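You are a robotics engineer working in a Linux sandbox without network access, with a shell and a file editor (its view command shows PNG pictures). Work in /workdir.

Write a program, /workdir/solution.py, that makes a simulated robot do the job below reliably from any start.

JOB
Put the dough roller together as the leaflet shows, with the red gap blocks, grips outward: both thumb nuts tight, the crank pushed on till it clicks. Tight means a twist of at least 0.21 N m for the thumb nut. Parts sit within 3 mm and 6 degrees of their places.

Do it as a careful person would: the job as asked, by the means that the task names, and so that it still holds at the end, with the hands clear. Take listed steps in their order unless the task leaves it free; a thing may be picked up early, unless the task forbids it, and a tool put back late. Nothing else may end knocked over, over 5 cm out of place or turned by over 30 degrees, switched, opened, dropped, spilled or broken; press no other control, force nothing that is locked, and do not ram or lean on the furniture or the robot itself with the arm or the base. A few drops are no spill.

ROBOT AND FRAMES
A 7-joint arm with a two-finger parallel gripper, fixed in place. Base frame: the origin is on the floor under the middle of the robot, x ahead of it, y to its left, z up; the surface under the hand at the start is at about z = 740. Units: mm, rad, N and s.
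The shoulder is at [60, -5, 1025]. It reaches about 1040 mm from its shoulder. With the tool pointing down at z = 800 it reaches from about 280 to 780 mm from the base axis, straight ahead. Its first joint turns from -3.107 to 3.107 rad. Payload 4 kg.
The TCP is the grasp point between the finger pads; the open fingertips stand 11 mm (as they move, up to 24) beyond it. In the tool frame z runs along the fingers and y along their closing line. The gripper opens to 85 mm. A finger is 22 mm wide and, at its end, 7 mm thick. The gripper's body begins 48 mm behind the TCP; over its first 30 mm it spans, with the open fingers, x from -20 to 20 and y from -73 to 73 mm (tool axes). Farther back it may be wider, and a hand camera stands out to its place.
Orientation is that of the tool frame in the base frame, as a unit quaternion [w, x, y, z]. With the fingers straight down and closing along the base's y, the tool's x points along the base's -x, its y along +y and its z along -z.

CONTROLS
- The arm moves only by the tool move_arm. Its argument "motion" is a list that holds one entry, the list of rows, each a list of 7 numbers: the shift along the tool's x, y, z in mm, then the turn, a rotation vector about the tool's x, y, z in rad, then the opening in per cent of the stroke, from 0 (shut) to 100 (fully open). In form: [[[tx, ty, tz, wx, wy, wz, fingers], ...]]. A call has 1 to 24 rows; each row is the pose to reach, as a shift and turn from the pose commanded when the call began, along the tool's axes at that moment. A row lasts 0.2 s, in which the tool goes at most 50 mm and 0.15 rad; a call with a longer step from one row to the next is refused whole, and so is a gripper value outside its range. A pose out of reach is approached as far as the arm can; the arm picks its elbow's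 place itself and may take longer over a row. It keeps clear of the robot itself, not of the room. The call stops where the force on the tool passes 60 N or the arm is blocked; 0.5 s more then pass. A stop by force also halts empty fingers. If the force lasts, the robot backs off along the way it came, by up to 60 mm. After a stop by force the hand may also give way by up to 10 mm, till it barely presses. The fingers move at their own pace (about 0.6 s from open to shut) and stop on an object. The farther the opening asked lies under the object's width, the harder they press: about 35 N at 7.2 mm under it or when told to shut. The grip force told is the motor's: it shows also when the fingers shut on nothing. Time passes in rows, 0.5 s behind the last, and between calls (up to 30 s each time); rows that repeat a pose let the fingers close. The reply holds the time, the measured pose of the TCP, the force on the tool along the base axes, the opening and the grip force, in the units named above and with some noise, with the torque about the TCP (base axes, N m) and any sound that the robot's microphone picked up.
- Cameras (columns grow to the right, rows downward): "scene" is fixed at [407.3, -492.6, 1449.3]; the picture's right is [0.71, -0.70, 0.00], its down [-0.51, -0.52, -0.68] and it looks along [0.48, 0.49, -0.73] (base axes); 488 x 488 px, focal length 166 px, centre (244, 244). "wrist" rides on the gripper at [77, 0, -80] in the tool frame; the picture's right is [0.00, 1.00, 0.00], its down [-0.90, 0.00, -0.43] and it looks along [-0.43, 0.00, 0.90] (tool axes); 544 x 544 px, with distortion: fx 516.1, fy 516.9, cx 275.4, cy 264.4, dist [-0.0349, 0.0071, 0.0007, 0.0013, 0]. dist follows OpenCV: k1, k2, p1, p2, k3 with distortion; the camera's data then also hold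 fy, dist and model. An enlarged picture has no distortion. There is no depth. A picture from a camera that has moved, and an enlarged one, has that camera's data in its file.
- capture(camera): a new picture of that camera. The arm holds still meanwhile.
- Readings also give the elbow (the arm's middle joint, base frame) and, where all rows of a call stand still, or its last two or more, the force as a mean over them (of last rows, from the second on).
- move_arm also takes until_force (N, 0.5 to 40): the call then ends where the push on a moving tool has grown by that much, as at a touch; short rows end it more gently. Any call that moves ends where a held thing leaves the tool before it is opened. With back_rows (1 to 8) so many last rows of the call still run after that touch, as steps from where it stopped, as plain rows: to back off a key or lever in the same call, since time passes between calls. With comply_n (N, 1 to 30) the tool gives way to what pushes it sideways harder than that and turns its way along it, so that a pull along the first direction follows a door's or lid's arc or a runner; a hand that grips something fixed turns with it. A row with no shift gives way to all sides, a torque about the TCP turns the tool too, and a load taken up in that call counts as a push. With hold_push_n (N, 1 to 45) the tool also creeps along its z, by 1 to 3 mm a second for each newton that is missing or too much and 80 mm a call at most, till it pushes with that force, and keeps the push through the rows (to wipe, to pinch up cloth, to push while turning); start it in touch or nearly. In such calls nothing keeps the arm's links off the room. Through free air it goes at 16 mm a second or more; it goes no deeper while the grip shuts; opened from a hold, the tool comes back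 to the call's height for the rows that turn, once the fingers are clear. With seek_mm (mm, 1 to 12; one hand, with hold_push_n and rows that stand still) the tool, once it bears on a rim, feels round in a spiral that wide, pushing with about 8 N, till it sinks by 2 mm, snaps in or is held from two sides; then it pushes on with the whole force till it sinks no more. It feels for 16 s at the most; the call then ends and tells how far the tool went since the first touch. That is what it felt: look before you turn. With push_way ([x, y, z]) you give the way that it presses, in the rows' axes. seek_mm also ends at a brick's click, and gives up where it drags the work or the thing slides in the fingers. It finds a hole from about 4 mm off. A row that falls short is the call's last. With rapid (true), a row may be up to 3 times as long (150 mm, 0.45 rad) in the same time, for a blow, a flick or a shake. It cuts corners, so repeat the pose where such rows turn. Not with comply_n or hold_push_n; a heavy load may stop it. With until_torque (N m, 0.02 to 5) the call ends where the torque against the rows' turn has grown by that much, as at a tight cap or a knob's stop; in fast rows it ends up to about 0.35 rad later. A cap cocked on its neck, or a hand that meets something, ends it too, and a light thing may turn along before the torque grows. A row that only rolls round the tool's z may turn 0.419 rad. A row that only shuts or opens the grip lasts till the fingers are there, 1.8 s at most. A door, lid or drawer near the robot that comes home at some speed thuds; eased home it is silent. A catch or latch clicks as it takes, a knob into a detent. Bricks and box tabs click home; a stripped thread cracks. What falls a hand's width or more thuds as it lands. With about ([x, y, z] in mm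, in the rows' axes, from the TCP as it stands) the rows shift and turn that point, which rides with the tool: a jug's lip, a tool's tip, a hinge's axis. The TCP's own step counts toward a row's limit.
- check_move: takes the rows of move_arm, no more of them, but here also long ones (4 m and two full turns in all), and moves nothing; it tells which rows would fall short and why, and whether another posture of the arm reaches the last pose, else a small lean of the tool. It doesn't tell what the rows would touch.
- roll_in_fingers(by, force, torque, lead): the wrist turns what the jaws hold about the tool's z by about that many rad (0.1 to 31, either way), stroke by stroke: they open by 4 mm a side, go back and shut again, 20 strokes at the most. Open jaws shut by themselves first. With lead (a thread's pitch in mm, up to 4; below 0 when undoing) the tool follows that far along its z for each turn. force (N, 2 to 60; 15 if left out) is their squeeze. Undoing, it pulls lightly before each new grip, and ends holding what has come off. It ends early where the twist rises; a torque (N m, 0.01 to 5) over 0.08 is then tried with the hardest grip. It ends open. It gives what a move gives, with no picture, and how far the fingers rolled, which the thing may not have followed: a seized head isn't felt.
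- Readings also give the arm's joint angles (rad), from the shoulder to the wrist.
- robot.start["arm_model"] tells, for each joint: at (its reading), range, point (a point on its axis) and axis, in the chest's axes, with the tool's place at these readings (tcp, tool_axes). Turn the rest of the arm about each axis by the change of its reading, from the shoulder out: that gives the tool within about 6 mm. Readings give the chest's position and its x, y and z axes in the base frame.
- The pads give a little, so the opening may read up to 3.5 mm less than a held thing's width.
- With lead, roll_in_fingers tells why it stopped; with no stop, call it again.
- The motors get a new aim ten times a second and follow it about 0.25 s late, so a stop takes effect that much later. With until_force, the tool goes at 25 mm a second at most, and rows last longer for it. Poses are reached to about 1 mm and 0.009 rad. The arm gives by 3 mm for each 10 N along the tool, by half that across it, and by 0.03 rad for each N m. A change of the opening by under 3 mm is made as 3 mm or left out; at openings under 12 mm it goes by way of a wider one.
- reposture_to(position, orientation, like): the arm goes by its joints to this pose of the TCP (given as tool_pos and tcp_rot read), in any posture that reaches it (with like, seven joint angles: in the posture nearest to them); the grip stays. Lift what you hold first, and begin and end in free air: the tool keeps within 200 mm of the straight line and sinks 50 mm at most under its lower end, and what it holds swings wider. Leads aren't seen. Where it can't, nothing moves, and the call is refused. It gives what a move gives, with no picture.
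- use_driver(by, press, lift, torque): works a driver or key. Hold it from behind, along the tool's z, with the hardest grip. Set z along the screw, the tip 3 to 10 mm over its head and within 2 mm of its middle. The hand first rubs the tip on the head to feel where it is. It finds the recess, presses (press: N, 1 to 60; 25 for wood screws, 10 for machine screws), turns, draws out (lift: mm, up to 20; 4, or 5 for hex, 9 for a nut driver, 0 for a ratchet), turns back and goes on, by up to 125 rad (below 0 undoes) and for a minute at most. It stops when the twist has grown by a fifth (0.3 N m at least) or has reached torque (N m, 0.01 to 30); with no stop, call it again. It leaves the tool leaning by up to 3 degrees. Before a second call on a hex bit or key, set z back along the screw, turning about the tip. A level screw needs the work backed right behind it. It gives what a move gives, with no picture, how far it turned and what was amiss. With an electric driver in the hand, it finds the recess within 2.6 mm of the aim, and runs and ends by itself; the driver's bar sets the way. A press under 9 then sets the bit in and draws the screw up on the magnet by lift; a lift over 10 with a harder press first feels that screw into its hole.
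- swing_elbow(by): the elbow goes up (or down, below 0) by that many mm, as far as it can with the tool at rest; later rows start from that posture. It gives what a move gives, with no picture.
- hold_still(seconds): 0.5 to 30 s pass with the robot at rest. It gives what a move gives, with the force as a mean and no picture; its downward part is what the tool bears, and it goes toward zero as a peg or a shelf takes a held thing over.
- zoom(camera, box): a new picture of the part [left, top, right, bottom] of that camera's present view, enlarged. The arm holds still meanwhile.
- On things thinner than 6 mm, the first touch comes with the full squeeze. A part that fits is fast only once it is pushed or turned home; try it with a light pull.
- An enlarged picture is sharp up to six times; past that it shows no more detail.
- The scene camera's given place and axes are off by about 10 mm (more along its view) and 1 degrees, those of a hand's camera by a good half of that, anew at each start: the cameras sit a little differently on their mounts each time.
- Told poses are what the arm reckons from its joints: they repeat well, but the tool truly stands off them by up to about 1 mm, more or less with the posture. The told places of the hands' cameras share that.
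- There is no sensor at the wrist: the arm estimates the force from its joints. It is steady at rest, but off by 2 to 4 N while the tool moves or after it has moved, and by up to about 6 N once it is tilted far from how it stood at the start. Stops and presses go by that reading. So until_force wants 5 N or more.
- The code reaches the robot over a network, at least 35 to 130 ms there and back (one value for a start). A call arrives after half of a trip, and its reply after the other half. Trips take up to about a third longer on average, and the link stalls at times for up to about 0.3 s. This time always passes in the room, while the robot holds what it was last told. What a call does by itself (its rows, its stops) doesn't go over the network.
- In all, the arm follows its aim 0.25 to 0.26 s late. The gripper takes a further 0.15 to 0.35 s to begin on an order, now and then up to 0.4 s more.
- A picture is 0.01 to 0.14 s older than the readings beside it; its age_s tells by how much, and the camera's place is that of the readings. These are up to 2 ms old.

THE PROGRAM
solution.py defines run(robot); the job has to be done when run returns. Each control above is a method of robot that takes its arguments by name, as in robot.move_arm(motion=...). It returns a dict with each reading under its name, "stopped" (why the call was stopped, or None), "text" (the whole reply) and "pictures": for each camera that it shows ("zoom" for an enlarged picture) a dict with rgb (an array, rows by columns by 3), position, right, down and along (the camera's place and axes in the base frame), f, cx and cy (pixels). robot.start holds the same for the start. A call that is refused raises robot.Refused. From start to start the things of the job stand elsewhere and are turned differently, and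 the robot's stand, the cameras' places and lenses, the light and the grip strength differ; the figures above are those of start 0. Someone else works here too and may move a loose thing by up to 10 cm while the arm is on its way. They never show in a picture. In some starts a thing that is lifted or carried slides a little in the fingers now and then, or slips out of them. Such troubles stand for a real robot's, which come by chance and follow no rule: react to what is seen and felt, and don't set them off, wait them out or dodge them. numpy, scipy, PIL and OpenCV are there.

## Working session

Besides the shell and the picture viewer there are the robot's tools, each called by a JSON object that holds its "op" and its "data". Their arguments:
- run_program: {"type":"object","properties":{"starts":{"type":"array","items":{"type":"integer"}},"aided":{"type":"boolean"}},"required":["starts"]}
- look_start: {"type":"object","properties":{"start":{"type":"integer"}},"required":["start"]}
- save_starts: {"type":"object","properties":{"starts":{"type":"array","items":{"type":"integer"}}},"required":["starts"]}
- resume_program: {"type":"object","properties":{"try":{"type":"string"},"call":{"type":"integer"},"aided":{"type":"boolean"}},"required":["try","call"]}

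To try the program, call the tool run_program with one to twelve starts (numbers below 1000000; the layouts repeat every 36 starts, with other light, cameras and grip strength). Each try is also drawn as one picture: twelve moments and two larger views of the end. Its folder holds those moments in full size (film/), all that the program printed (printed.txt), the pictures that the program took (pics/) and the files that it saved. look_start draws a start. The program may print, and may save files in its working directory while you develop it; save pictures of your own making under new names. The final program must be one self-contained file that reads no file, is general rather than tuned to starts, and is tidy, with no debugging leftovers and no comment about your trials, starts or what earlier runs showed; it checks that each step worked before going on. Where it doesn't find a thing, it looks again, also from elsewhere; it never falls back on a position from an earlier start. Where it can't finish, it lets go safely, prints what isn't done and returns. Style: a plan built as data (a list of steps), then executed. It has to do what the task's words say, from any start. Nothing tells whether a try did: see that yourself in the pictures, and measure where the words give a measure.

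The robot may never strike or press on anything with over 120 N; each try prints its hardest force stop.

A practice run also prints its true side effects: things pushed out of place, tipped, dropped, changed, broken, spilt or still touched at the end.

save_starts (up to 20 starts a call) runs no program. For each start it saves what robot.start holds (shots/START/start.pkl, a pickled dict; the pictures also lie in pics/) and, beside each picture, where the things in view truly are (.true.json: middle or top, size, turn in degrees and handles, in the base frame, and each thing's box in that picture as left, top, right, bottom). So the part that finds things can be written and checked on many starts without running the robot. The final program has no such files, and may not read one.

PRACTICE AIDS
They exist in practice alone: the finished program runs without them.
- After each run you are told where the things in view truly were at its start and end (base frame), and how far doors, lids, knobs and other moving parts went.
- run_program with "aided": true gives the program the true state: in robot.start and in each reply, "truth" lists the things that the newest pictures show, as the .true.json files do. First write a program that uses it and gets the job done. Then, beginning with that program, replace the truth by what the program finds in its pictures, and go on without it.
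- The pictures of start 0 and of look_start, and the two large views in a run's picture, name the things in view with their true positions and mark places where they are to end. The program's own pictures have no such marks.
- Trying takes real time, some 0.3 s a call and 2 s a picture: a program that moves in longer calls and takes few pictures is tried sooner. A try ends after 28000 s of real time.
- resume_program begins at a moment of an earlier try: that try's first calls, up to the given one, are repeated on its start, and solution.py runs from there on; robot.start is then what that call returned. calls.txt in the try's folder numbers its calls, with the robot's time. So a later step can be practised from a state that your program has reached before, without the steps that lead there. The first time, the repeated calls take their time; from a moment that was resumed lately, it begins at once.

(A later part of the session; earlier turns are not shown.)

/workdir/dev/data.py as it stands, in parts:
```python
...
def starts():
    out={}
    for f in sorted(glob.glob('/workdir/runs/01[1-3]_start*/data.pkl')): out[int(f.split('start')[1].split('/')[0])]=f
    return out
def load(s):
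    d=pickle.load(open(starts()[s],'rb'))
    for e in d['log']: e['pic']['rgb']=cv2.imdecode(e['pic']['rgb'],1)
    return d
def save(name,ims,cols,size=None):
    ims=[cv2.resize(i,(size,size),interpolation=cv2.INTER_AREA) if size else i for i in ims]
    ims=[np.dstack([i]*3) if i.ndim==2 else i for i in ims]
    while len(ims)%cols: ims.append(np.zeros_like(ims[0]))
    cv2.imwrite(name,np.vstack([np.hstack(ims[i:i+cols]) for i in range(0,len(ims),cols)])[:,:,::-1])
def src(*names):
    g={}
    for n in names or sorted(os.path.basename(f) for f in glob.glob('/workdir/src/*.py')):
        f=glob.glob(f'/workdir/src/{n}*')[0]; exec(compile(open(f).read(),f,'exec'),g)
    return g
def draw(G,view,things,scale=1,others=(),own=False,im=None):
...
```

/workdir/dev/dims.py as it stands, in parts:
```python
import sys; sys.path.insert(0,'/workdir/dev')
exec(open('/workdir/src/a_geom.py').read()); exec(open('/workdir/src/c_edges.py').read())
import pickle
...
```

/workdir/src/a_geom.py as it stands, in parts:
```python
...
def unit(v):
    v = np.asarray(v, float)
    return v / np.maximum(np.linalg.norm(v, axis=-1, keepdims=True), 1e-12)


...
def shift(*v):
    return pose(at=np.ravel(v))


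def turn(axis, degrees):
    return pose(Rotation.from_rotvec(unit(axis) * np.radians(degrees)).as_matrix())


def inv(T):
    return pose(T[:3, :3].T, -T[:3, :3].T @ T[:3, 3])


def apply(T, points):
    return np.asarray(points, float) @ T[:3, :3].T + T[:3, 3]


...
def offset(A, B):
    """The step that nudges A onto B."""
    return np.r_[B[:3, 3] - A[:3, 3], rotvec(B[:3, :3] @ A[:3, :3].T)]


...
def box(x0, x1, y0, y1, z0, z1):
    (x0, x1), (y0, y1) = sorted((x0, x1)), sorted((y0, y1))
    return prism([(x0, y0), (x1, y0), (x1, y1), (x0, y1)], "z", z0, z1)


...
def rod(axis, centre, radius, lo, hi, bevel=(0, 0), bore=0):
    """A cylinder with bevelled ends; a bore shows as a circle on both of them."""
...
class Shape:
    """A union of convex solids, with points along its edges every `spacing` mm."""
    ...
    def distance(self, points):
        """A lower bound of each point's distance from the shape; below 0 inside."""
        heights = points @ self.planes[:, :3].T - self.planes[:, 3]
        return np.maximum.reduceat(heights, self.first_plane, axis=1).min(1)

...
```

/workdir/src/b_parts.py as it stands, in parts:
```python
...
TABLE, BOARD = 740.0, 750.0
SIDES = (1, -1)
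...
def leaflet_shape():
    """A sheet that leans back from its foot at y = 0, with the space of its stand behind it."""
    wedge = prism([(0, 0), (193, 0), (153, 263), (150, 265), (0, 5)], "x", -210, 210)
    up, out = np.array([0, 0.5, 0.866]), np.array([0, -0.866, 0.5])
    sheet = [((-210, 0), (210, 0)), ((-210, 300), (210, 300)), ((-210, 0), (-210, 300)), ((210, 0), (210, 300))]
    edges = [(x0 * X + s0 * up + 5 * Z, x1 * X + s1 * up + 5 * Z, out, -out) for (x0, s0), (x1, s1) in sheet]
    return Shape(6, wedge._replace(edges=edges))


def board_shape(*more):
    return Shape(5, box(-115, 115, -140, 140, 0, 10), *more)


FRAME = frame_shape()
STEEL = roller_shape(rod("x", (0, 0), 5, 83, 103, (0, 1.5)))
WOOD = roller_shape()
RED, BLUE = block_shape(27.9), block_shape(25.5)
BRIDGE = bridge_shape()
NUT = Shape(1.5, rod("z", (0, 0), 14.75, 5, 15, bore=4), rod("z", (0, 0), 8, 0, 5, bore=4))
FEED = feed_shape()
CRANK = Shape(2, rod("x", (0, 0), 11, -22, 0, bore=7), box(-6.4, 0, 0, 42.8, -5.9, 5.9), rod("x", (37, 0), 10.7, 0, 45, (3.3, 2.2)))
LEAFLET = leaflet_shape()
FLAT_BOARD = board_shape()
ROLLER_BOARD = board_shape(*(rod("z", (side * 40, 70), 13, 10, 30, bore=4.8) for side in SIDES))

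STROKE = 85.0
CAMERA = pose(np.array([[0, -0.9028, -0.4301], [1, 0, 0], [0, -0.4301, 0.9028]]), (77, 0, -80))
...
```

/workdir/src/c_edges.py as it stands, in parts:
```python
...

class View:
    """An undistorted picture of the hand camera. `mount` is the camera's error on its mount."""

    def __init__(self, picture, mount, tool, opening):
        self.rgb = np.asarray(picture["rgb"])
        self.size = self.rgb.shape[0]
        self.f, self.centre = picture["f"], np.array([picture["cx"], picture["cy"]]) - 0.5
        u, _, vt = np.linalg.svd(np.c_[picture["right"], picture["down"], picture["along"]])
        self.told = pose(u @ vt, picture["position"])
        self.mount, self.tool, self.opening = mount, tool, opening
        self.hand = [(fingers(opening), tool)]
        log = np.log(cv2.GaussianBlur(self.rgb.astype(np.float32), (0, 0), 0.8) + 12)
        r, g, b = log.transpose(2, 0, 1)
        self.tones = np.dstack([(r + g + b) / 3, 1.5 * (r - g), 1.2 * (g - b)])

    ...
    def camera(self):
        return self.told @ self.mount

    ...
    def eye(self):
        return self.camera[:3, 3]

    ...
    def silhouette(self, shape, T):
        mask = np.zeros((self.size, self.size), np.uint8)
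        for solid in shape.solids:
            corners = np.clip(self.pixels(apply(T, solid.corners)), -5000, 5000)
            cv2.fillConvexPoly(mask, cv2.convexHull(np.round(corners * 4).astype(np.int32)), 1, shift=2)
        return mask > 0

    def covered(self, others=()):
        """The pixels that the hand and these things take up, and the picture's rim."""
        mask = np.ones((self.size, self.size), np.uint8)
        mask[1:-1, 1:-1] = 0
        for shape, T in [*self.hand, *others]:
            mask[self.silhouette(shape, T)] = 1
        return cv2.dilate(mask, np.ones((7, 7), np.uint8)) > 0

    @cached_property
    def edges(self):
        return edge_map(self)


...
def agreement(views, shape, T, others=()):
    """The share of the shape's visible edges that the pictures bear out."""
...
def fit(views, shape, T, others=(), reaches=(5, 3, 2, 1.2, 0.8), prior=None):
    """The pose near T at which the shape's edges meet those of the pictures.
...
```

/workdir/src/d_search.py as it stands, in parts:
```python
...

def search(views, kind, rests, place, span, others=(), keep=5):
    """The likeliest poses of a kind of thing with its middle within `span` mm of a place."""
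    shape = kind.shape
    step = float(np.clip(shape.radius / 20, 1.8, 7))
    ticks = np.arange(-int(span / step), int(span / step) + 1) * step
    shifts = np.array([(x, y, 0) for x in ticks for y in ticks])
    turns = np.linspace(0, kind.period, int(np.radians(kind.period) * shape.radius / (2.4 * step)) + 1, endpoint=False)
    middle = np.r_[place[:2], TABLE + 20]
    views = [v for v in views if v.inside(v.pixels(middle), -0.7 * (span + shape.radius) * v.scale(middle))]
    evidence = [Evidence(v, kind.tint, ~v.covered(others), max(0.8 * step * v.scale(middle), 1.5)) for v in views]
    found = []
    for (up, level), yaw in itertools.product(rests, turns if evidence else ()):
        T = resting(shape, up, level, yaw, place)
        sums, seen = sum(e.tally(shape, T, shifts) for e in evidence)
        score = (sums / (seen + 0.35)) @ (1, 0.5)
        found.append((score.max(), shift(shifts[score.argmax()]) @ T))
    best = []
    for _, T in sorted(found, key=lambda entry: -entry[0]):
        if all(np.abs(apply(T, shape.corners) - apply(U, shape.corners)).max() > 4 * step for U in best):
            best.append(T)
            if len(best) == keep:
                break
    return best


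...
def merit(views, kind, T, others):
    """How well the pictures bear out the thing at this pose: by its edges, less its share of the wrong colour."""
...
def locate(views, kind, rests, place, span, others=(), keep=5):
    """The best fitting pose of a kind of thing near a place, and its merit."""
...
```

View /workdir/dev/m.png

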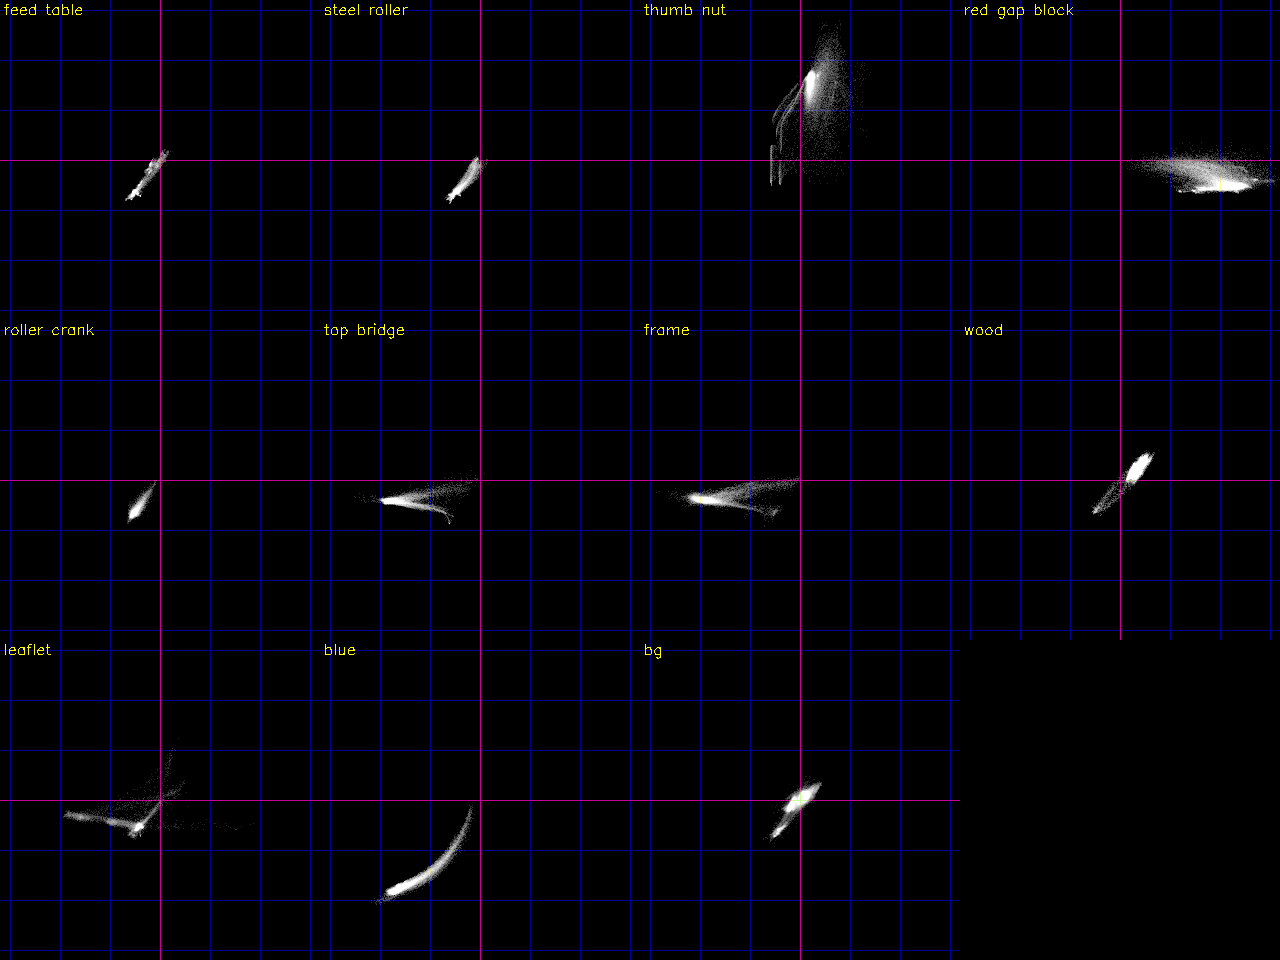

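```bash
cd /workdir && python - <<'E'
s=open('/workdir/src/b_parts.py').read()
i=s.index("    sheet = [((-210"); j=s.index("def board_shape")
s=s[:i]+'''    lines = [((-210, s), (210, s)) for s in (0, 95, 182.5, 269.5, 300)]
    lines += [((x, 0), (x, 300)) for x in (-210, 210)] + [((x, 95), (x, 269.5)) for x in (-101, 0, 101)]
    edges = [(x0 * X + s0 * up + 5 * Z, x1 * X + s1 * up + 5 * Z, out, -out) for (x0, s0), (x1, s1) in lines]
    return Shape(6, wedge._replace(edges=edges))


'''+s[j:]
open('/workdir/src/b_parts.py','w').write(s)
s=open('/workdir/src/c_edges.py').read()
s=s.replace('''class View:
    """An undistorted picture of the hand camera. `mount` is the camera's error on its mount."""

    def __init__(self, picture, mount, tool, opening):''','''class Camera:
    """What is learnt of the hand camera: its error on the mount, and the table's tones in its pictures."""

    def __init__(self):
        self.mount, self.table = np.eye(4), np.zeros(3, np.float32)


class View:
    """An undistorted picture of the hand camera."""

    def __init__(self, picture, camera, tool, opening):''')
s=s.replace("self.mount, self.tool, self.opening = mount, tool, opening","self.mount, self.table, self.tool, self.opening = camera.mount, camera.table, tool, opening")
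s=s.replace('''        for shape, T in [*self.hand, *others]:
            mask[self.silhouette(shape, T)] = 1
''','''        for shape, T in [*self.hand, *others]:
            if shape not in (FLAT_BOARD, ROLLER_BOARD):
                mask[self.silhouette(shape, T)] = 1
''')
s=s.replace('''    @cached_property
    def edges(self):''','''    def hues(self):
        """Brightness, red over green and green over blue, each against the table's."""
        return (self.tones - self.table).transpose(2, 0, 1)

    @cached_property
    def edges(self):''')
open('/workdir/src/c_edges.py','w').write(s)
E
cat > src/d_things.py <<'E'


# ---------------------------------------------------------------- kinds of things, and finding them

def ramp(value, none, full):
    return np.clip((value - none) / (full - none), 0, 1)


def green(view):
    _, warm, yellow = view.hues()
    return ramp(warm, -0.38, -0.55) * ramp(yellow, -0.55, -0.42)


def red(view):
    return ramp(view.hues()[1], 0.35, 0.6)


def blue(view):
    return ramp(view.hues()[2], -0.5, -0.65)


def brass(view):
    light, _, yellow = view.hues()
    return np.maximum(ramp(yellow, 0.3, 0.5), 0.6 * ramp(light, 0.42, 0.5))


def beech(view):
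    _, warm, yellow = view.hues()
    return ramp(warm + yellow, 0.13, 0.24) * ramp(warm, 0.45, 0.35) * ramp(yellow, 0.4, 0.3)


def grey(view):
    _, warm, yellow = view.hues()
    return ramp(yellow, -0.08, -0.2) * ramp(yellow, -0.6, -0.45) * ramp(warm, -0.5, -0.38) * ramp(warm, 0, -0.1)


def busy(view):
    return cv2.dilate(view.edges[0].astype(np.float32), np.ones((2, 2), np.uint8))


def tipped(*degrees):
    return [turn(X, -d)[:3, 2] for d in degrees]


def lying(ups, levels=(TABLE, BOARD)):
    return list(itertools.product(ups, levels))


# sign: what marks likely places; tint: its colour, if that is steady; period: the turn after which it looks the same;
# rests: the ways it may lie, as (its direction that points up, the level of its lowest point)
Kind = namedtuple("Kind", "name shape sign tint period rests")
BLOCK_UPS = [Z, Y, -Y, -Z, X, -X, unit([1, 0, 1.2]), unit([-1, 0, 1.2])]
KINDS = {kind.name: kind for kind in (
    Kind("leaflet", LEAFLET, green, None, 360, lying([Z], [TABLE])),
    Kind("frame", FRAME, green, green, 360, lying([Z], [TABLE])),
    Kind("bridge", BRIDGE, green, green, 360, lying(tipped(0, 29, 75, 180))),
    Kind("roller board", ROLLER_BOARD, busy, None, 360, lying([Z], [TABLE])),
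    Kind("crank board", FLAT_BOARD, busy, None, 180, lying([Z], [TABLE])),
    Kind("wooden roller", WOOD, beech, beech, 180, lying([Z])),
    Kind("steel roller", STEEL, grey, grey, 360, lying([Z])),
    Kind("red block", RED, red, red, 360, lying(BLOCK_UPS)),
    Kind("blue block", BLUE, blue, blue, 360, lying([Z, Y, -Y])),
    Kind("thumb nut", NUT, brass, brass, 360, lying(tipped(0, 45, 90, 180))),
    Kind("crank", CRANK, grey, grey, 360, lying([Z, -Z])),
    Kind("feed table", FEED, busy, None, 360, lying(tipped(0, *range(42, 123, 10), 180))))}
BENCH = np.array([[200, -700], [1050, 700]])


def likely_places(views, kind, others, count):
    """Places on the bench where the views show most of the kind's sign, the likeliest first."""
    cell, shape = 8, kind.shape
    grid = np.stack(np.meshgrid(*(np.arange(a, b, cell) for a, b in BENCH.T), [TABLE + 5 + shape.high[2] / 3],
                                indexing="ij"), -1)[:, :, 0]
    amount, looks = 0, 0.3
    for view in views:
        free = (~view.covered(others)).astype(np.float32)
        pixels = view.pixels(grid).astype(np.float32)
        amount += cv2.remap(cv2.blur(kind.sign(view).astype(np.float32) * free, (5, 5)), pixels, None, cv2.INTER_LINEAR)
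        looks += cv2.remap(free, pixels, None, cv2.INTER_LINEAR)
    amount = cv2.GaussianBlur(amount / looks, (0, 0), 0.4 * shape.radius / cell)
    places = []
    while len(places) < count and amount.max() > 0.01:
        places.append(grid[np.unravel_index(amount.argmax(), amount.shape)])
        amount[np.linalg.norm(grid - places[-1], axis=2) < max(0.8 * shape.radius, 25)] = 0
    return places


def find(views, kind, others, tries=6, enough=0.5):
    """The best fitting pose of a kind of thing anywhere in the views, and its merit."""
    best = (0, None)
    for place in likely_places(views, kind, others, tries):
        found = locate(views, kind, kind.rests, place, max(0.65 * kind.shape.radius, 20), others, keep=3)
        best = max(best, found, key=lambda entry: entry[0])
        if best[0] > enough:
            break
    return best
E
cat > dev/t6.py <<'E'
from data import *
import time
G=src('a','b','c','d_search','d_things'); globals().update(G)
np.set_printoptions(precision=1,suppress=True,linewidth=200)
M=pickle.load(open('mounts.pkl','rb'))
TN={'leaflet':'leaflet','frame':'frame','bridge':'bridge','roller board':'roller board','crank board':'crank board','wooden roller':'wooden','steel roller':'steel','red block':'red','blue block':'blue','thumb nut':'nut','crank':'roller crank','feed table':'feed'}
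ss=[int(a) for a in sys.argv[2:]] or sorted(starts())[int(sys.argv[1])::2]; out={}
for s in ss:
    d=load(s); cam=Camera(); cam.mount[:]=M[s][0]
    sv=[View(e['pic'],cam,e['tool'],e['opening']) for e in d['log'] if e['tag']=='survey']
    cam.table[:]=np.median(np.concatenate([v.tones[~v.covered()][::7] for v in sv]),0)
    others=[]; line=f'{s}:'; T0=time.time(); res=[]
    for name,k in KINDS.items():
        for i in range(2 if name in('red block','blue block','thumb nut') else 1):
            t0=time.time(); m,T=find(sv,k,others)
            if T is None: line+=f' {name} NONE;'; continue
            mid=apply(T,k.shape.middle); e=min([np.linalg.norm(mid-t['centre']) for t in d['truth'] if TN[name] in t['name']]+[999])
            line+=f' {name[:5]} {m:.2f}'+(f' D{e:.0f}' if e>4 else '')+(f'({time.time()-t0:.0f}s)' if time.time()-t0>5 else '')+';'
            others.append((k.shape,T)); res.append((name,m,T))
    print(line,'%.0fs'%(time.time()-T0),flush=True); out[s]=res
    if len(sys.argv)>2: save('m.png',[draw(G,v,others) for v in sv],3)
if len(sys.argv)==2: pickle.dump(out,open(f'sv{sys.argv[1]}.pkl','wb'))
E
cd dev && time (python t6.py 0 > o0 & python t6.py 1 > o1; wait); cat o0 o1
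```

```text
Still running in the background as job /tmp/bash_jobs.1000/7fa43053517d (pid 2669).
```

```bash
cd /workdir/dev; cat o0 o1; ps aux | grep t6 | head
```

```text
0: leafl 0.64(6s); frame 0.58; bridg 0.68; rolle 0.63; crank 0.70 D588; woode 0.45; steel 0.30 D914; red b 0.52; red b 0.70; blue  0.66; blue  0.66; thumb 0.62; thumb 0.58; crank 0.16 D364; feed  0.60(17s); 48s
2: leafl 0.76(5s); frame 0.66; bridg 0.72; rolle 0.67; crank 0.67 D569; woode 0.65 D7; steel 0.28 D904; red b 0.66; red b 0.66; blue  0.62; blue  0.67; thumb 0.72; thumb 0.62; crank 0.20 D328(6s); feed  0.47 D172(23s); 54s
4: leafl 0.80 D4(6s); frame 0.67; bridg 0.82; rolle 0.62; crank 0.68 D571; woode 0.63; steel 0.36 D333; red b 0.67; red b 0.74; blue  0.73; blue  0.70 D5; thumb 0.82; thumb 0.80; crank 0.34 D989; feed  0.75 D10(43s); 69s
6: leafl 0.65 D5(6s); frame 0.56; bridg 0.67; rolle 0.62; crank 0.87 D599; woode 0.67; steel 0.52 D596; red b 0.60; red b 0.57; blue  0.61; blue  0.63 D8; thumb 0.56; thumb 0.63; crank 0.39 D697(5s); feed  0.42 D165(29s); 57s
8: leafl 0.77(6s); frame 0.60; bridg 0.74; rolle 0.67; crank 0.83 D569; woode 0.65; steel 0.53 D594; red b 0.64; red b 0.64; blue  0.66; blue  0.71 D8; thumb 0.71; thumb 0.68; crank 0.40 D424; feed  0.60(8s); 38s
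10: leafl 0.82(6s); frame 0.68; bridg 0.79; rolle 0.57; crank 0.65 D615; woode 0.59; steel 0.59 D562; red b 0.68; red b 0.70; blue  0.66; blue  0.68; thumb 0.75; thumb 0.78; crank 0.38 D751; feed  0.46 D430(32s); 61s
13: leafl 0.62(5s); frame 0.58; bridg 0.49(16s); rolle 0.63; crank 0.64 D577; woode 0.61 D7; steel 0.22 D880; red b 0.64; red b 0.64; blue  0.51; blue  0.48; thumb 0.64; thumb 0.65; crank 0.13 D343; feed  0.46 D188(21s); 63s
16: leafl 0.71; frame 0.61; bridg 0.70; rolle 0.66; crank 0.74 D575; woode 0.72; steel 0.25 D891; red b 0.69; red b 0.65; blue  0.67; blue  0.69; thumb 0.68; thumb 0.85; crank 0.26 D352(6s); feed  0.46 D198(32s); 60s
24: leafl 0.85 D4(6s); frame 0.67; bridg 0.74; rolle 0.65; crank 0.74 D553; woode 0.56; steel 0.52 D436; red b 0.67; red b 0.70; blue  0.69; blue  0.76; thumb 0.79; thumb 0.76; crank 0.34 D492(6s); feed  0.44 D237(39s); 71s
32: leafl 0.69(6s); frame 0.54; bridg 0.79; rolle 0.57; crank 0.66 D583; woode 0.59; steel 0.41 D735; red b 0.60; red b 0.62; blue  0.67; blue  0.74; thumb 0.62; thumb 0.65; crank 0.39 D821; feed  0.59 D7(26s); 56s
1: leafl 0.69(6s); frame 0.56; bridg 0.66 D8; rolle 0.56; crank 0.64 D602; woode 0.26 D135; steel 0.32 D334; red b 0.66; red b 0.66; blue  0.68; blue  0.66; thumb 0.66; thumb 0.60; crank 0.24 D641(6s); feed  0.69(25s); 54s
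3: leafl 0.81(6s); frame 0.67; bridg 0.77; rolle 0.51; crank 0.66 D556; woode 0.64; steel 0.42 D626; red b 0.65; red b 0.65; blue  0.72; blue  0.72; thumb 0.78; thumb 0.77; crank 0.36 D377; feed  0.56 D11(29s); 57s
5: leafl 0.71(6s); frame 0.60; bridg 0.72; rolle 0.64 D775; crank 0.68 D499; woode 0.70; steel 0.53 D742; red b 0.57; red b 0.67 D6; blue  0.65; blue  0.59; thumb 0.65; thumb 0.68; crank 0.16 D369(5s); feed  0.70 D827(22s); 51s
7: leafl 0.74(6s); frame 0.63; bridg 0.77; rolle 0.65; crank 0.76 D570; woode 0.63; steel 0.51 D563; red b 0.70; red b 0.77 D7; blue  0.69; blue  0.73; thumb 0.76; thumb 0.84; crank 0.40 D417(5s); feed  0.61 D6(19s); 47s
9: leafl 0.80(9s); frame 0.66; bridg 0.70; rolle 0.58; crank 0.77 D571; woode 0.60; steel 0.32 D911; red b 0.65; red b 0.66; blue  0.64; blue  0.66; thumb 0.73; thumb 0.62; crank 0.20 D351; feed  0.73(26s); 58s
11: leafl 0.74(6s); frame 0.65; bridg 0.76; rolle 0.67; crank 0.64 D562; woode 0.27 D898; steel 0.29 D193; red b 0.69; red b 0.72; blue  0.72; blue  0.71; thumb 0.77; thumb 0.72; crank 0.29 D418; feed  0.39 D182(32s); 61s
15: leafl 0.69(5s); frame 0.51; bridg 0.66; rolle 0.58; crank 0.65 D550; woode 0.61; steel 0.42 D586; red b 0.57; red b 0.55; blue  0.58; blue  0.69 D7; thumb 0.55; thumb 0.61; crank 0.36 D836; feed  0.44 D412(24s); 48s
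21: leafl 0.67(5s); frame 0.60; bridg 0.73; rolle 0.54; crank 0.79 D609; woode 0.64; steel 0.62 D731; red b 0.65; red b 0.71; blue  0.69; blue  0.70; thumb 0.72; thumb 0.65; crank 0.29 D693; feed  0.63(38s); 58s
26: leafl 0.63(10s); frame 0.52; bridg 0.73; rolle 0.47(8s); crank 0.70 D572; woode 0.53; steel 0.65 D597; red b 0.60; red b 0.49(15s); blue  0.60 D7; blue  0.62 D7; thumb 0.65; thumb 0.57; crank 0.44 D482; feed  0.59 D4(25s); 79s
34: leafl 0.80(7s); frame 0.70; bridg 0.81; rolle 0.56; crank 0.63 D593; woode 0.26 D764; steel 0.38 D442; red b 0.76; red b 0.74; blue  0.78; blue  0.78 D4; thumb 0.84; thumb 0.85; crank 0.28 D982(6s); feed  0.40 D152(44s); 73s
agent     2813  0.0  0.0   4320  2664 ?        S    20:56   0:00 grep t6
```

```bash
cd /workdir && python - <<'E'
s=open('/workdir/src/d_search.py').read()
s=s.replace('''        if all(np.abs(apply(T, shape.corners) - apply(U, shape.corners)).max() > 4 * step for U in best):
''','''        new = all(np.abs(apply(T, shape.corners) - apply(U, shape.corners)).max() > 4 * step for U in best)
        if new and not overlaps(shape, T, others):
''')
s=s.replace('''def search(views''','''def overlaps(shape, T, others):
    """Whether a good part of the shape would lie inside another thing."""
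    return any((other.distance(apply(inv(U) @ T, shape.core)) < 0).mean() > 0.3 for other, U in others)


def search(views''')
open('/workdir/src/d_search.py','w').write(s)
s=open('/workdir/src/d_things.py').read()
s=s.replace('''    Kind("roller board", ROLLER_BOARD, busy, None, 360, lying([Z], [TABLE])),
    Kind("crank board", FLAT_BOARD, busy, None, 180, lying([Z], [TABLE])),
''','''    Kind("board", BOARD_SHAPE, busy, None, 180, lying([Z], [TABLE])),
''')
s=s.replace('''def busy(view):
    return cv2.dilate(view.edges[0].astype(np.float32), np.ones((2, 2), np.uint8))
''','''def busy(view, width=2):
    return cv2.dilate(view.edges[0].astype(np.float32), np.ones((width, width), np.uint8))


def wooden(view):
    _, warm, yellow = view.hues()
    return (np.abs(warm) < 0.15) & (np.abs(yellow) < 0.12)
''')
i=s.index('BENCH ='); j=s.index("def find(")
s=s[:i]+'''CELL = 8
GRID = np.stack(np.meshgrid(np.arange(150, 1100, CELL), np.arange(-750, 750, CELL), [0], indexing="ij"), -1)[:, :, 0]


def from_above(views, sign, level, others=()):
    """The views' mean of a sign over the grid's cells at that level."""
    amount, looks = 0, 0.3
    for view in views:
        free = (~view.covered(others)).astype(np.float32)
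        pixels = view.pixels(GRID + level * Z).astype(np.float32)
        amount += cv2.remap(cv2.blur(sign(view).astype(np.float32) * free, (5, 5)), pixels, None, cv2.INTER_LINEAR)
        looks += cv2.remap(free, pixels, None, cv2.INTER_LINEAR)
    return amount / looks


def table_top(views):
    """The grid's cells that lie well inside the table's rim."""
    wood = cv2.erode((from_above(views, wooden, TABLE) > 0.5).astype(np.uint8), np.ones((3, 3), np.uint8))
    cv2.fillConvexPoly(wood, cv2.convexHull(cv2.findNonZero(wood)), 1)
    return cv2.erode(wood, np.ones((5, 5), np.uint8)) > 0


def likely_places(views, kind, others, top, count):
    """Places on the table where the views show most of the kind's sign, the likeliest first."""
    shape = kind.shape
    amount = from_above(views, lambda v: kind.sign(v) * busy(v, 9), TABLE + 10 + shape.high[2] / 3, others)
    amount = cv2.GaussianBlur(amount * (top | (shape is LEAFLET)), (0, 0), 0.4 * shape.radius / CELL)
    places = []
    while len(places) < count and amount.max() > 0.005:
        places.append(GRID[np.unravel_index(amount.argmax(), amount.shape)])
        amount[np.linalg.norm(GRID - places[-1], axis=2) < max(0.8 * shape.radius, 25)] = 0
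    return places


'''+s[j:]
s=s.replace("def find(views, kind, others, tries=6, enough=0.5)","def find(views, kind, others, top, tries=8, enough=0.48)").replace("likely_places(views, kind, others, tries)","likely_places(views, kind, others, top, tries)")
open('/workdir/src/d_things.py','w').write(s)
s=open('/workdir/src/b_parts.py').read()
s=s.replace('''def board_shape(*more):
    return Shape(5, box(-115, 115, -140, 140, 0, 10), *more)


''','')
i=s.index("FLAT_BOARD ="); j=s.index("STROKE =")
s=s[:i]+'''BOARD_SHAPE = Shape(5, box(-115, 115, -140, 140, 0, 10))
BOSSES = Shape(3, *(rod("z", (side * 40, 70), 13, 10, 30, bore=4.8) for side in SIDES))

'''+s[j:]
open('/workdir/src/b_parts.py','w').write(s)
s=open('/workdir/src/c_edges.py').read()
s=s.replace("if shape not in (FLAT_BOARD, ROLLER_BOARD):","if shape is not BOARD_SHAPE:")
open('/workdir/src/c_edges.py','w').write(s)
s=open('/workdir/dev/t6.py').read()
s=s.replace("'roller board':'roller board','crank board':'crank board'","'board':'board'").replace("'thumb nut') else 1","'thumb nut','board') else 1").replace("find(sv,k,others)","find(sv,k,others,top)").replace("    others=[];","    top=table_top(sv); others=[];")
s=s.replace("others.append((k.shape,T)); res","others.append((k.shape,T))\n            if name=='board' and i==1:\n                b=sorted(((agreement(sv,BOSSES,U),U) for _,B in others[-2:] for U in (B,B@turn(Z,180))),key=lambda e:-e[0]); others.append((BOSSES,b[0][1])); line+=f' boss {b[0][0]:.2f}/{b[1][0]:.2f} {offset(b[0][1],fit(sv,BOSSES,b[0][1]))[:3]@b[0][1][:3,:3]}'\n            res")
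open('/workdir/dev/t6.py','w').write(s)
E
cd dev && time (timeout 560 python t6.py 0 > o0 & timeout 560 python t6.py 1 > o1; wait); cat o0 o1
```

```text
0: leafl 0.69 D4(6s); frame 0.58; bridg 0.68; board 0.80 D11; board 0.59; boss 0.19/0.15 [ 0.3  1.6 -7.8] woode 0.39 D6(6s); steel 0.45 D23(8s); red b 0.69; red b 0.52; blue  0.64; blue  0.65; thumb 0.57; thumb 0.62; crank 0.70; feed  0.48 D9(7s); 45s
2: leafl 0.83; frame 0.66; bridg 0.72; board 0.71 D7; board 0.78; boss 0.22/0.07 [  1.2   5.3 -15.3] woode 0.65; steel 0.51 D6; red b 0.66; red b 0.66; blue  0.62 D6; blue  0.67; thumb 0.62; thumb 0.72; crank 0.62; feed  0.64 D12(42s); 64s
4: leafl 0.74 D4(5s); frame 0.67; bridg 0.82; board 0.86 D12; board 0.83; boss 0.19/0.14 [ 0.4 -1.4  5.5] woode 0.62; steel 0.53 D21; red b 0.66; red b 0.76; blue  0.75 D5; blue  0.78 D7; thumb 0.83; thumb 0.80; crank 0.82; feed  0.81 D5(7s); 29s
6: leafl 0.70 D4(6s); frame 0.56; bridg 0.67; board 0.82 D12; board 0.64; boss 0.21/0.15 [ 0.4  3.8 -7.3] woode 0.67; steel 0.40 D19(8s); red b 0.60; red b 0.57; blue  0.61; blue  0.62; thumb 0.57; thumb 0.65; crank 0.58; feed  0.55 D10(11s); 41s
8: leafl 0.77(6s); frame 0.60; bridg 0.74; board 0.87 D12; board 0.72; boss 0.20/0.11 [-0.4  2.9 -7.9] woode 0.65; steel 0.48 D19; red b 0.64; red b 0.63; blue  0.72; blue  0.66; thumb 0.71; thumb 0.68; crank 0.63; feed  0.60; 29s
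10: leafl 0.51 D103; frame 0.66; bridg 0.79; board 0.78 D12; board 0.50 D310; boss 0.19/0.16 [ 3.1  4.  -5.4] woode 0.59; steel 0.46 D492(7s); red b 0.68; red b 0.70; blue  0.68; blue  0.66; thumb 0.75; thumb 0.78; crank 0.43 D294(9s); feed  0.57 D276(15s); 54s
13: leafl 0.65(6s); frame 0.58; bridg 0.49; board 0.81 D12; board 0.60; boss 0.24/0.09 [-0.7  2.   0.1] woode 0.62 D4; steel 0.46 D9(7s); red b 0.64; red b 0.67; blue  0.52; blue  0.48; thumb 0.64; thumb 0.65; crank 0.58; feed  0.62(47s); 79s
16: leafl 0.75(6s); frame 0.61; bridg 0.70; board 0.88 D12; board 0.70; boss 0.18/0.14 [  0.3   5.4 -13.4] woode 0.72; steel 0.57 D5; red b 0.69; red b 0.65; blue  0.67; blue  0.73; thumb 0.69; thumb 0.85; crank 0.63; feed  0.67(25s); 50s
24: leafl 0.85 D4(6s); frame 0.67; bridg 0.75; board 0.85 D12; board 0.75; boss 0.20/0.12 [-0.1 -1.9  4.8] woode 0.56; steel 0.47(8s); red b 0.67; red b 0.70; blue  0.69; blue  0.75; thumb 0.79; thumb 0.76; crank 0.66; feed  0.77(11s); 43s
32: leafl 0.71(7s); frame 0.54; bridg 0.79; board 0.70 D10; board 0.71; boss 0.22/0.17 [ -0.3   4.6 -11.2] woode 0.55; steel 0.45 D7(8s); red b 0.59; red b 0.64; blue  0.67; blue  0.73; thumb 0.62; thumb 0.65; crank 0.62; feed  0.62(7s); 40s
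1: leafl 0.65(6s); frame 0.56; bridg 0.69; board 0.73 D12; board 0.67; boss 0.19/0.17 [ 1.1  0.3 -2.5] woode 0.59; steel 0.42 D4(8s); red b 0.66; red b 0.68; blue  0.66; blue  0.68; thumb 0.66; thumb 0.60; crank 0.67; feed  0.65; 33s
3: leafl 0.76(6s); frame 0.67; bridg 0.77; board 0.73 D12; board 0.69; boss 0.19/0.17 [ 0.2  3.1 -6.1] woode 0.64; steel 0.43 D20(10s); red b 0.66; red b 0.65; blue  0.71; blue  0.71; thumb 0.78; thumb 0.78; crank 0.78; feed  0.72(36s); 70s
5: leafl 0.73(6s); frame 0.60; bridg 0.72; board 0.70 D8; board 0.74; boss 0.21/0.16 [  0.1   4.3 -12. ] woode 0.69; steel 0.53 D4; red b 0.58; red b 0.64; blue  0.59; blue  0.65; thumb 0.65; thumb 0.68; crank 0.59; feed  0.54 D9(14s); 39s
7: leafl 0.71(6s); frame 0.63; bridg 0.77; board 0.82 D12; board 0.78; boss 0.21/0.15 [-0.5  4.3 -8.3] woode 0.64; steel 0.46 D22(8s); red b 0.69; red b 0.82 D6; blue  0.69; blue  0.77; thumb 0.76; thumb 0.84; crank 0.69; feed  0.61 D6; 37s
9: leafl 0.49 D108(6s); frame 0.66; bridg 0.70; board 0.84 D12; board 0.78; boss 0.22/0.13 [  0.4   7.2 -15.9] woode 0.59 D6; steel 0.45 D23(6s); red b 0.66; red b 0.66; blue  0.64; blue  0.66; thumb 0.73; thumb 0.63; crank 0.63(6s); feed  0.73(7s); 42s
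11: leafl 0.74(6s); frame 0.65; bridg 0.76; board 0.84 D12; board 0.72; boss 0.21/0.12 [-1.9  1.1 -8.9] woode 0.57; steel 0.49; red b 0.69; red b 0.72; blue  0.72; blue  0.73 D7; thumb 0.77; thumb 0.72; crank 0.64; feed  0.76(52s); 77s
15: leafl 0.63(6s); frame 0.52; bridg 0.67; board 0.76 D12; board 0.70; boss 0.21/0.12 [ 0.8  3.3 -5.5] woode 0.61; steel 0.48(8s); red b 0.58; red b 0.54; blue  0.58; blue  0.69 D7; thumb 0.55; thumb 0.61; crank 0.59; feed  0.65(7s); 39s
21: leafl 0.67(6s); frame 0.60; bridg 0.73; board 0.74 D11; board 0.75; boss 0.14/0.11 [-4.8  0.3 -0.1] woode 0.63; steel 0.51 D4; red b 0.67; red b 0.70; blue  0.70; blue  0.66 D7; thumb 0.71; thumb 0.73; crank 0.68 D4; feed  0.50(5s); 30s
26: leafl 0.63; frame 0.52; bridg 0.73; board 0.60 D14; board 0.64; boss 0.22/0.13 [-0.3  3.9 -7.3] woode 0.53; steel 0.48; red b 0.50; red b 0.45 D5(9s); blue  0.60; blue  0.66; thumb 0.61; thumb 0.57; crank 0.60; feed  0.58; 37s
34: leafl 0.82(6s); frame 0.70; bridg 0.81; board 0.84 D11; board 0.89; boss 0.17/0.09 [ 1.3  0.  -0.9] woode 0.63; steel 0.59; red b 0.76; red b 0.75; blue  0.78; blue  0.80; thumb 0.85; thumb 0.84; crank 0.70 D7; feed  0.74(8s); 28s
real	7m57.132s
user	14m57.802s
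sys	0m4.556s
```

```bash
cd /workdir && python - <<'E'
s=open('/workdir/src/c_edges.py').read()
s=s.replace('''            if shape is not BOARD_SHAPE:
                mask[self.silhouette(shape, T)] = 1
''','''            area = self.silhouette(shape, T).astype(np.uint8)
            mask |= area - cv2.erode(area, np.ones((7, 7), np.uint8)) if shape is BOARD_SHAPE else area
''').replace('"""The pixels that the hand and these things take up, and the picture\'s rim."""','"""The pixels that the hand and these things take up (of a board, its rim), and the picture\'s rim."""')
open('/workdir/src/c_edges.py','w').write(s)
E
cat > dev/t7.py <<'E'
from data import *
G=src('a','b','c','d_search','d_things'); globals().update(G)
np.set_printoptions(precision=1,suppress=True,linewidth=200)
M=pickle.load(open('mounts.pkl','rb')); S={**pickle.load(open('sv0.pkl','rb')),**pickle.load(open('sv1.pkl','rb'))}
one=Shape(2,rod('z',(0,0),11,10,30,bore=4.8))
k=Kind('b',one,None,None,1,[(Z,750)])
ims=[]
for s in (2,4,9,16,24,34):
    d=load(s); cam=Camera(); cam.mount[:]=M[s][0]
    vs=[View(e['pic'],cam,e['tool'],e['opening']) for e in d['log'] if e['tag'] in('survey','feed table')]
    t=[t for t in d['truth'] if 'roller board' in t['name']][0]; B=shift(*t['centre'][:2],740)@turn(Z,t['yaw'])
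    w=[t for t in d['truth'] if 'wooden' in t['name']][0]; st=[t for t in d['truth'] if 'steel' in t['name']][0]
    out=[]
    for side in (1,-1):
        m,T=locate(vs,k,k.rests,apply(B,(side*40,90,0)),30); out.append((round(m,2),apply(inv(B),T[:3,3])))
    print(s,out,apply(inv(B),w['centre']),apply(inv(B),st['centre']))
    ims.append(draw(G,vs[-1],[(one,B@shift(o[1])) for o in out]))
save('m.png',ims,3,400)
E
cd dev && python t7.py
```

```text
2 [(np.float64(0.36), array([38.2, 86.1,  0.2])), (np.float64(0.11), array([-42.9,  85.3,   0.1]))] [-10. -19.  28.] [  1. -94.  28.]
4 [(np.float64(0.36), array([40.3, 87.1, -0.7])), (np.float64(0.27), array([-39.4,  85.7,   1. ]))] [-10. -19.  28.] [  0. -94.  28.]
9 [(np.float64(0.4), array([39.3, 85.1, -0.2])), (np.float64(0.4), array([-43.8,  85.5,   0.2]))] [-10.3 -19.4  28. ] [ -0.7 -94.1  28. ]
16 [(np.float64(0.33), array([41. , 86.4,  0.5])), (np.float64(0.16), array([-41.3,  87.3,   1.4]))] [ -9.3 -19.3  28. ] [  0.3 -94.   28. ]
24 [(np.float64(0.39), array([40.3, 88.4, -0. ])), (np.float64(0.29), array([-38.7,  84.7,   0.5]))] [-11.  -18.6  28. ] [ -1.1 -93.2  28. ]
34 [(np.float64(0.26), array([38.9, 84.7,  3.3])), (np.float64(0.36), array([-36.3,  83.3,  -0.4]))] [ -9. -19.  28.] [  1. -94.  28.]
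```

```bash
cd /workdir/dev && sed -i "s/^one=.*/R,H,Bo=map(float,sys.argv[1:4]); one=Shape(2,rod('z',(0,0),R,10,H,bore=Bo))/" t7.py && for a in "12 30 4.8" "13 30 4.8" "13 30 4.5" "14 30 4.8" "13 28 4.8"; do echo $a; python t7.py $a | sed 's/np.float64//g;s/array//g' | cut -c1-90 | head -3; done
```

```text
12 30 4.8
2 [((0.47), ([37. , 85.7,  2.4])), ((0.22), ([-26.2,  62.9,   0.7]))] [-10. -19.  28.] [  
4 [((0.46), ([40.7, 84.3,  1. ])), ((0.3), ([-39.8,  84. ,   1.3]))] [-10. -19.  28.] [  0
9 [((0.48), ([39.8, 83.8, -0.2])), ((0.49), ([-39.2,  81. ,   0.1]))] [-10.3 -19.4  28. ] 
13 30 4.8
2 [((0.54), ([39.8, 85.7,  0.9])), ((0.19), ([-26.2,  64.7,  -0.5]))] [-10. -19.  28.] [  
4 [((0.57), ([39.1, 84.3,  0.6])), ((0.3), ([-41.3,  84.3,   1.2]))] [-10. -19.  28.] [  0
9 [((0.65), ([39.8, 82.5, -0.5])), ((0.6), ([-39.9,  82.4,  -0.5]))] [-10.3 -19.4  28. ] [
13 30 4.5
2 [((0.55), ([39.8, 85.7,  0.4])), ((0.19), ([-26.2,  64.7,  -0.6]))] [-10. -19.  28.] [  
4 [((0.58), ([39. , 84.4,  0.6])), ((0.31), ([-41.3,  84.3,   1.1]))] [-10. -19.  28.] [  
9 [((0.66), ([39.7, 82.4, -0.6])), ((0.61), ([-39.9,  82.5,  -0.6]))] [-10.3 -19.4  28. ] 
14 30 4.8
2 [((0.34), ([39.6, 87.6, -0.1])), ((0.19), ([-26.9,  64.7,   0.4]))] [-10. -19.  28.] [  
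4 [((0.4), ([37.6, 83.2, -0.2])), ((0.27), ([-42.8,  84.5,   1.3]))] [-10. -19.  28.] [  0
9 [((0.42), ([38.5, 81.5, -0.7])), ((0.43), ([-42.3,  82.2,  -1.9]))] [-10.3 -19.4  28. ] 
13 28 4.8
2 [((0.54), ([39.7, 85.5,  2. ])), ((0.19), ([-26.4,  64.5,   0. ]))] [-10. -19.  28.] [  
4 [((0.58), ([39.2, 83.6,  2. ])), ((0.3), ([-40.4,  83.9,   2.2]))] [-10. -19.  28.] [  0
9 [((0.62), ([40.5, 83.4,  1. ])), ((0.6), ([-39.5,  82.3,   0.8]))] [-10.3 -19.4  28. ] [
```

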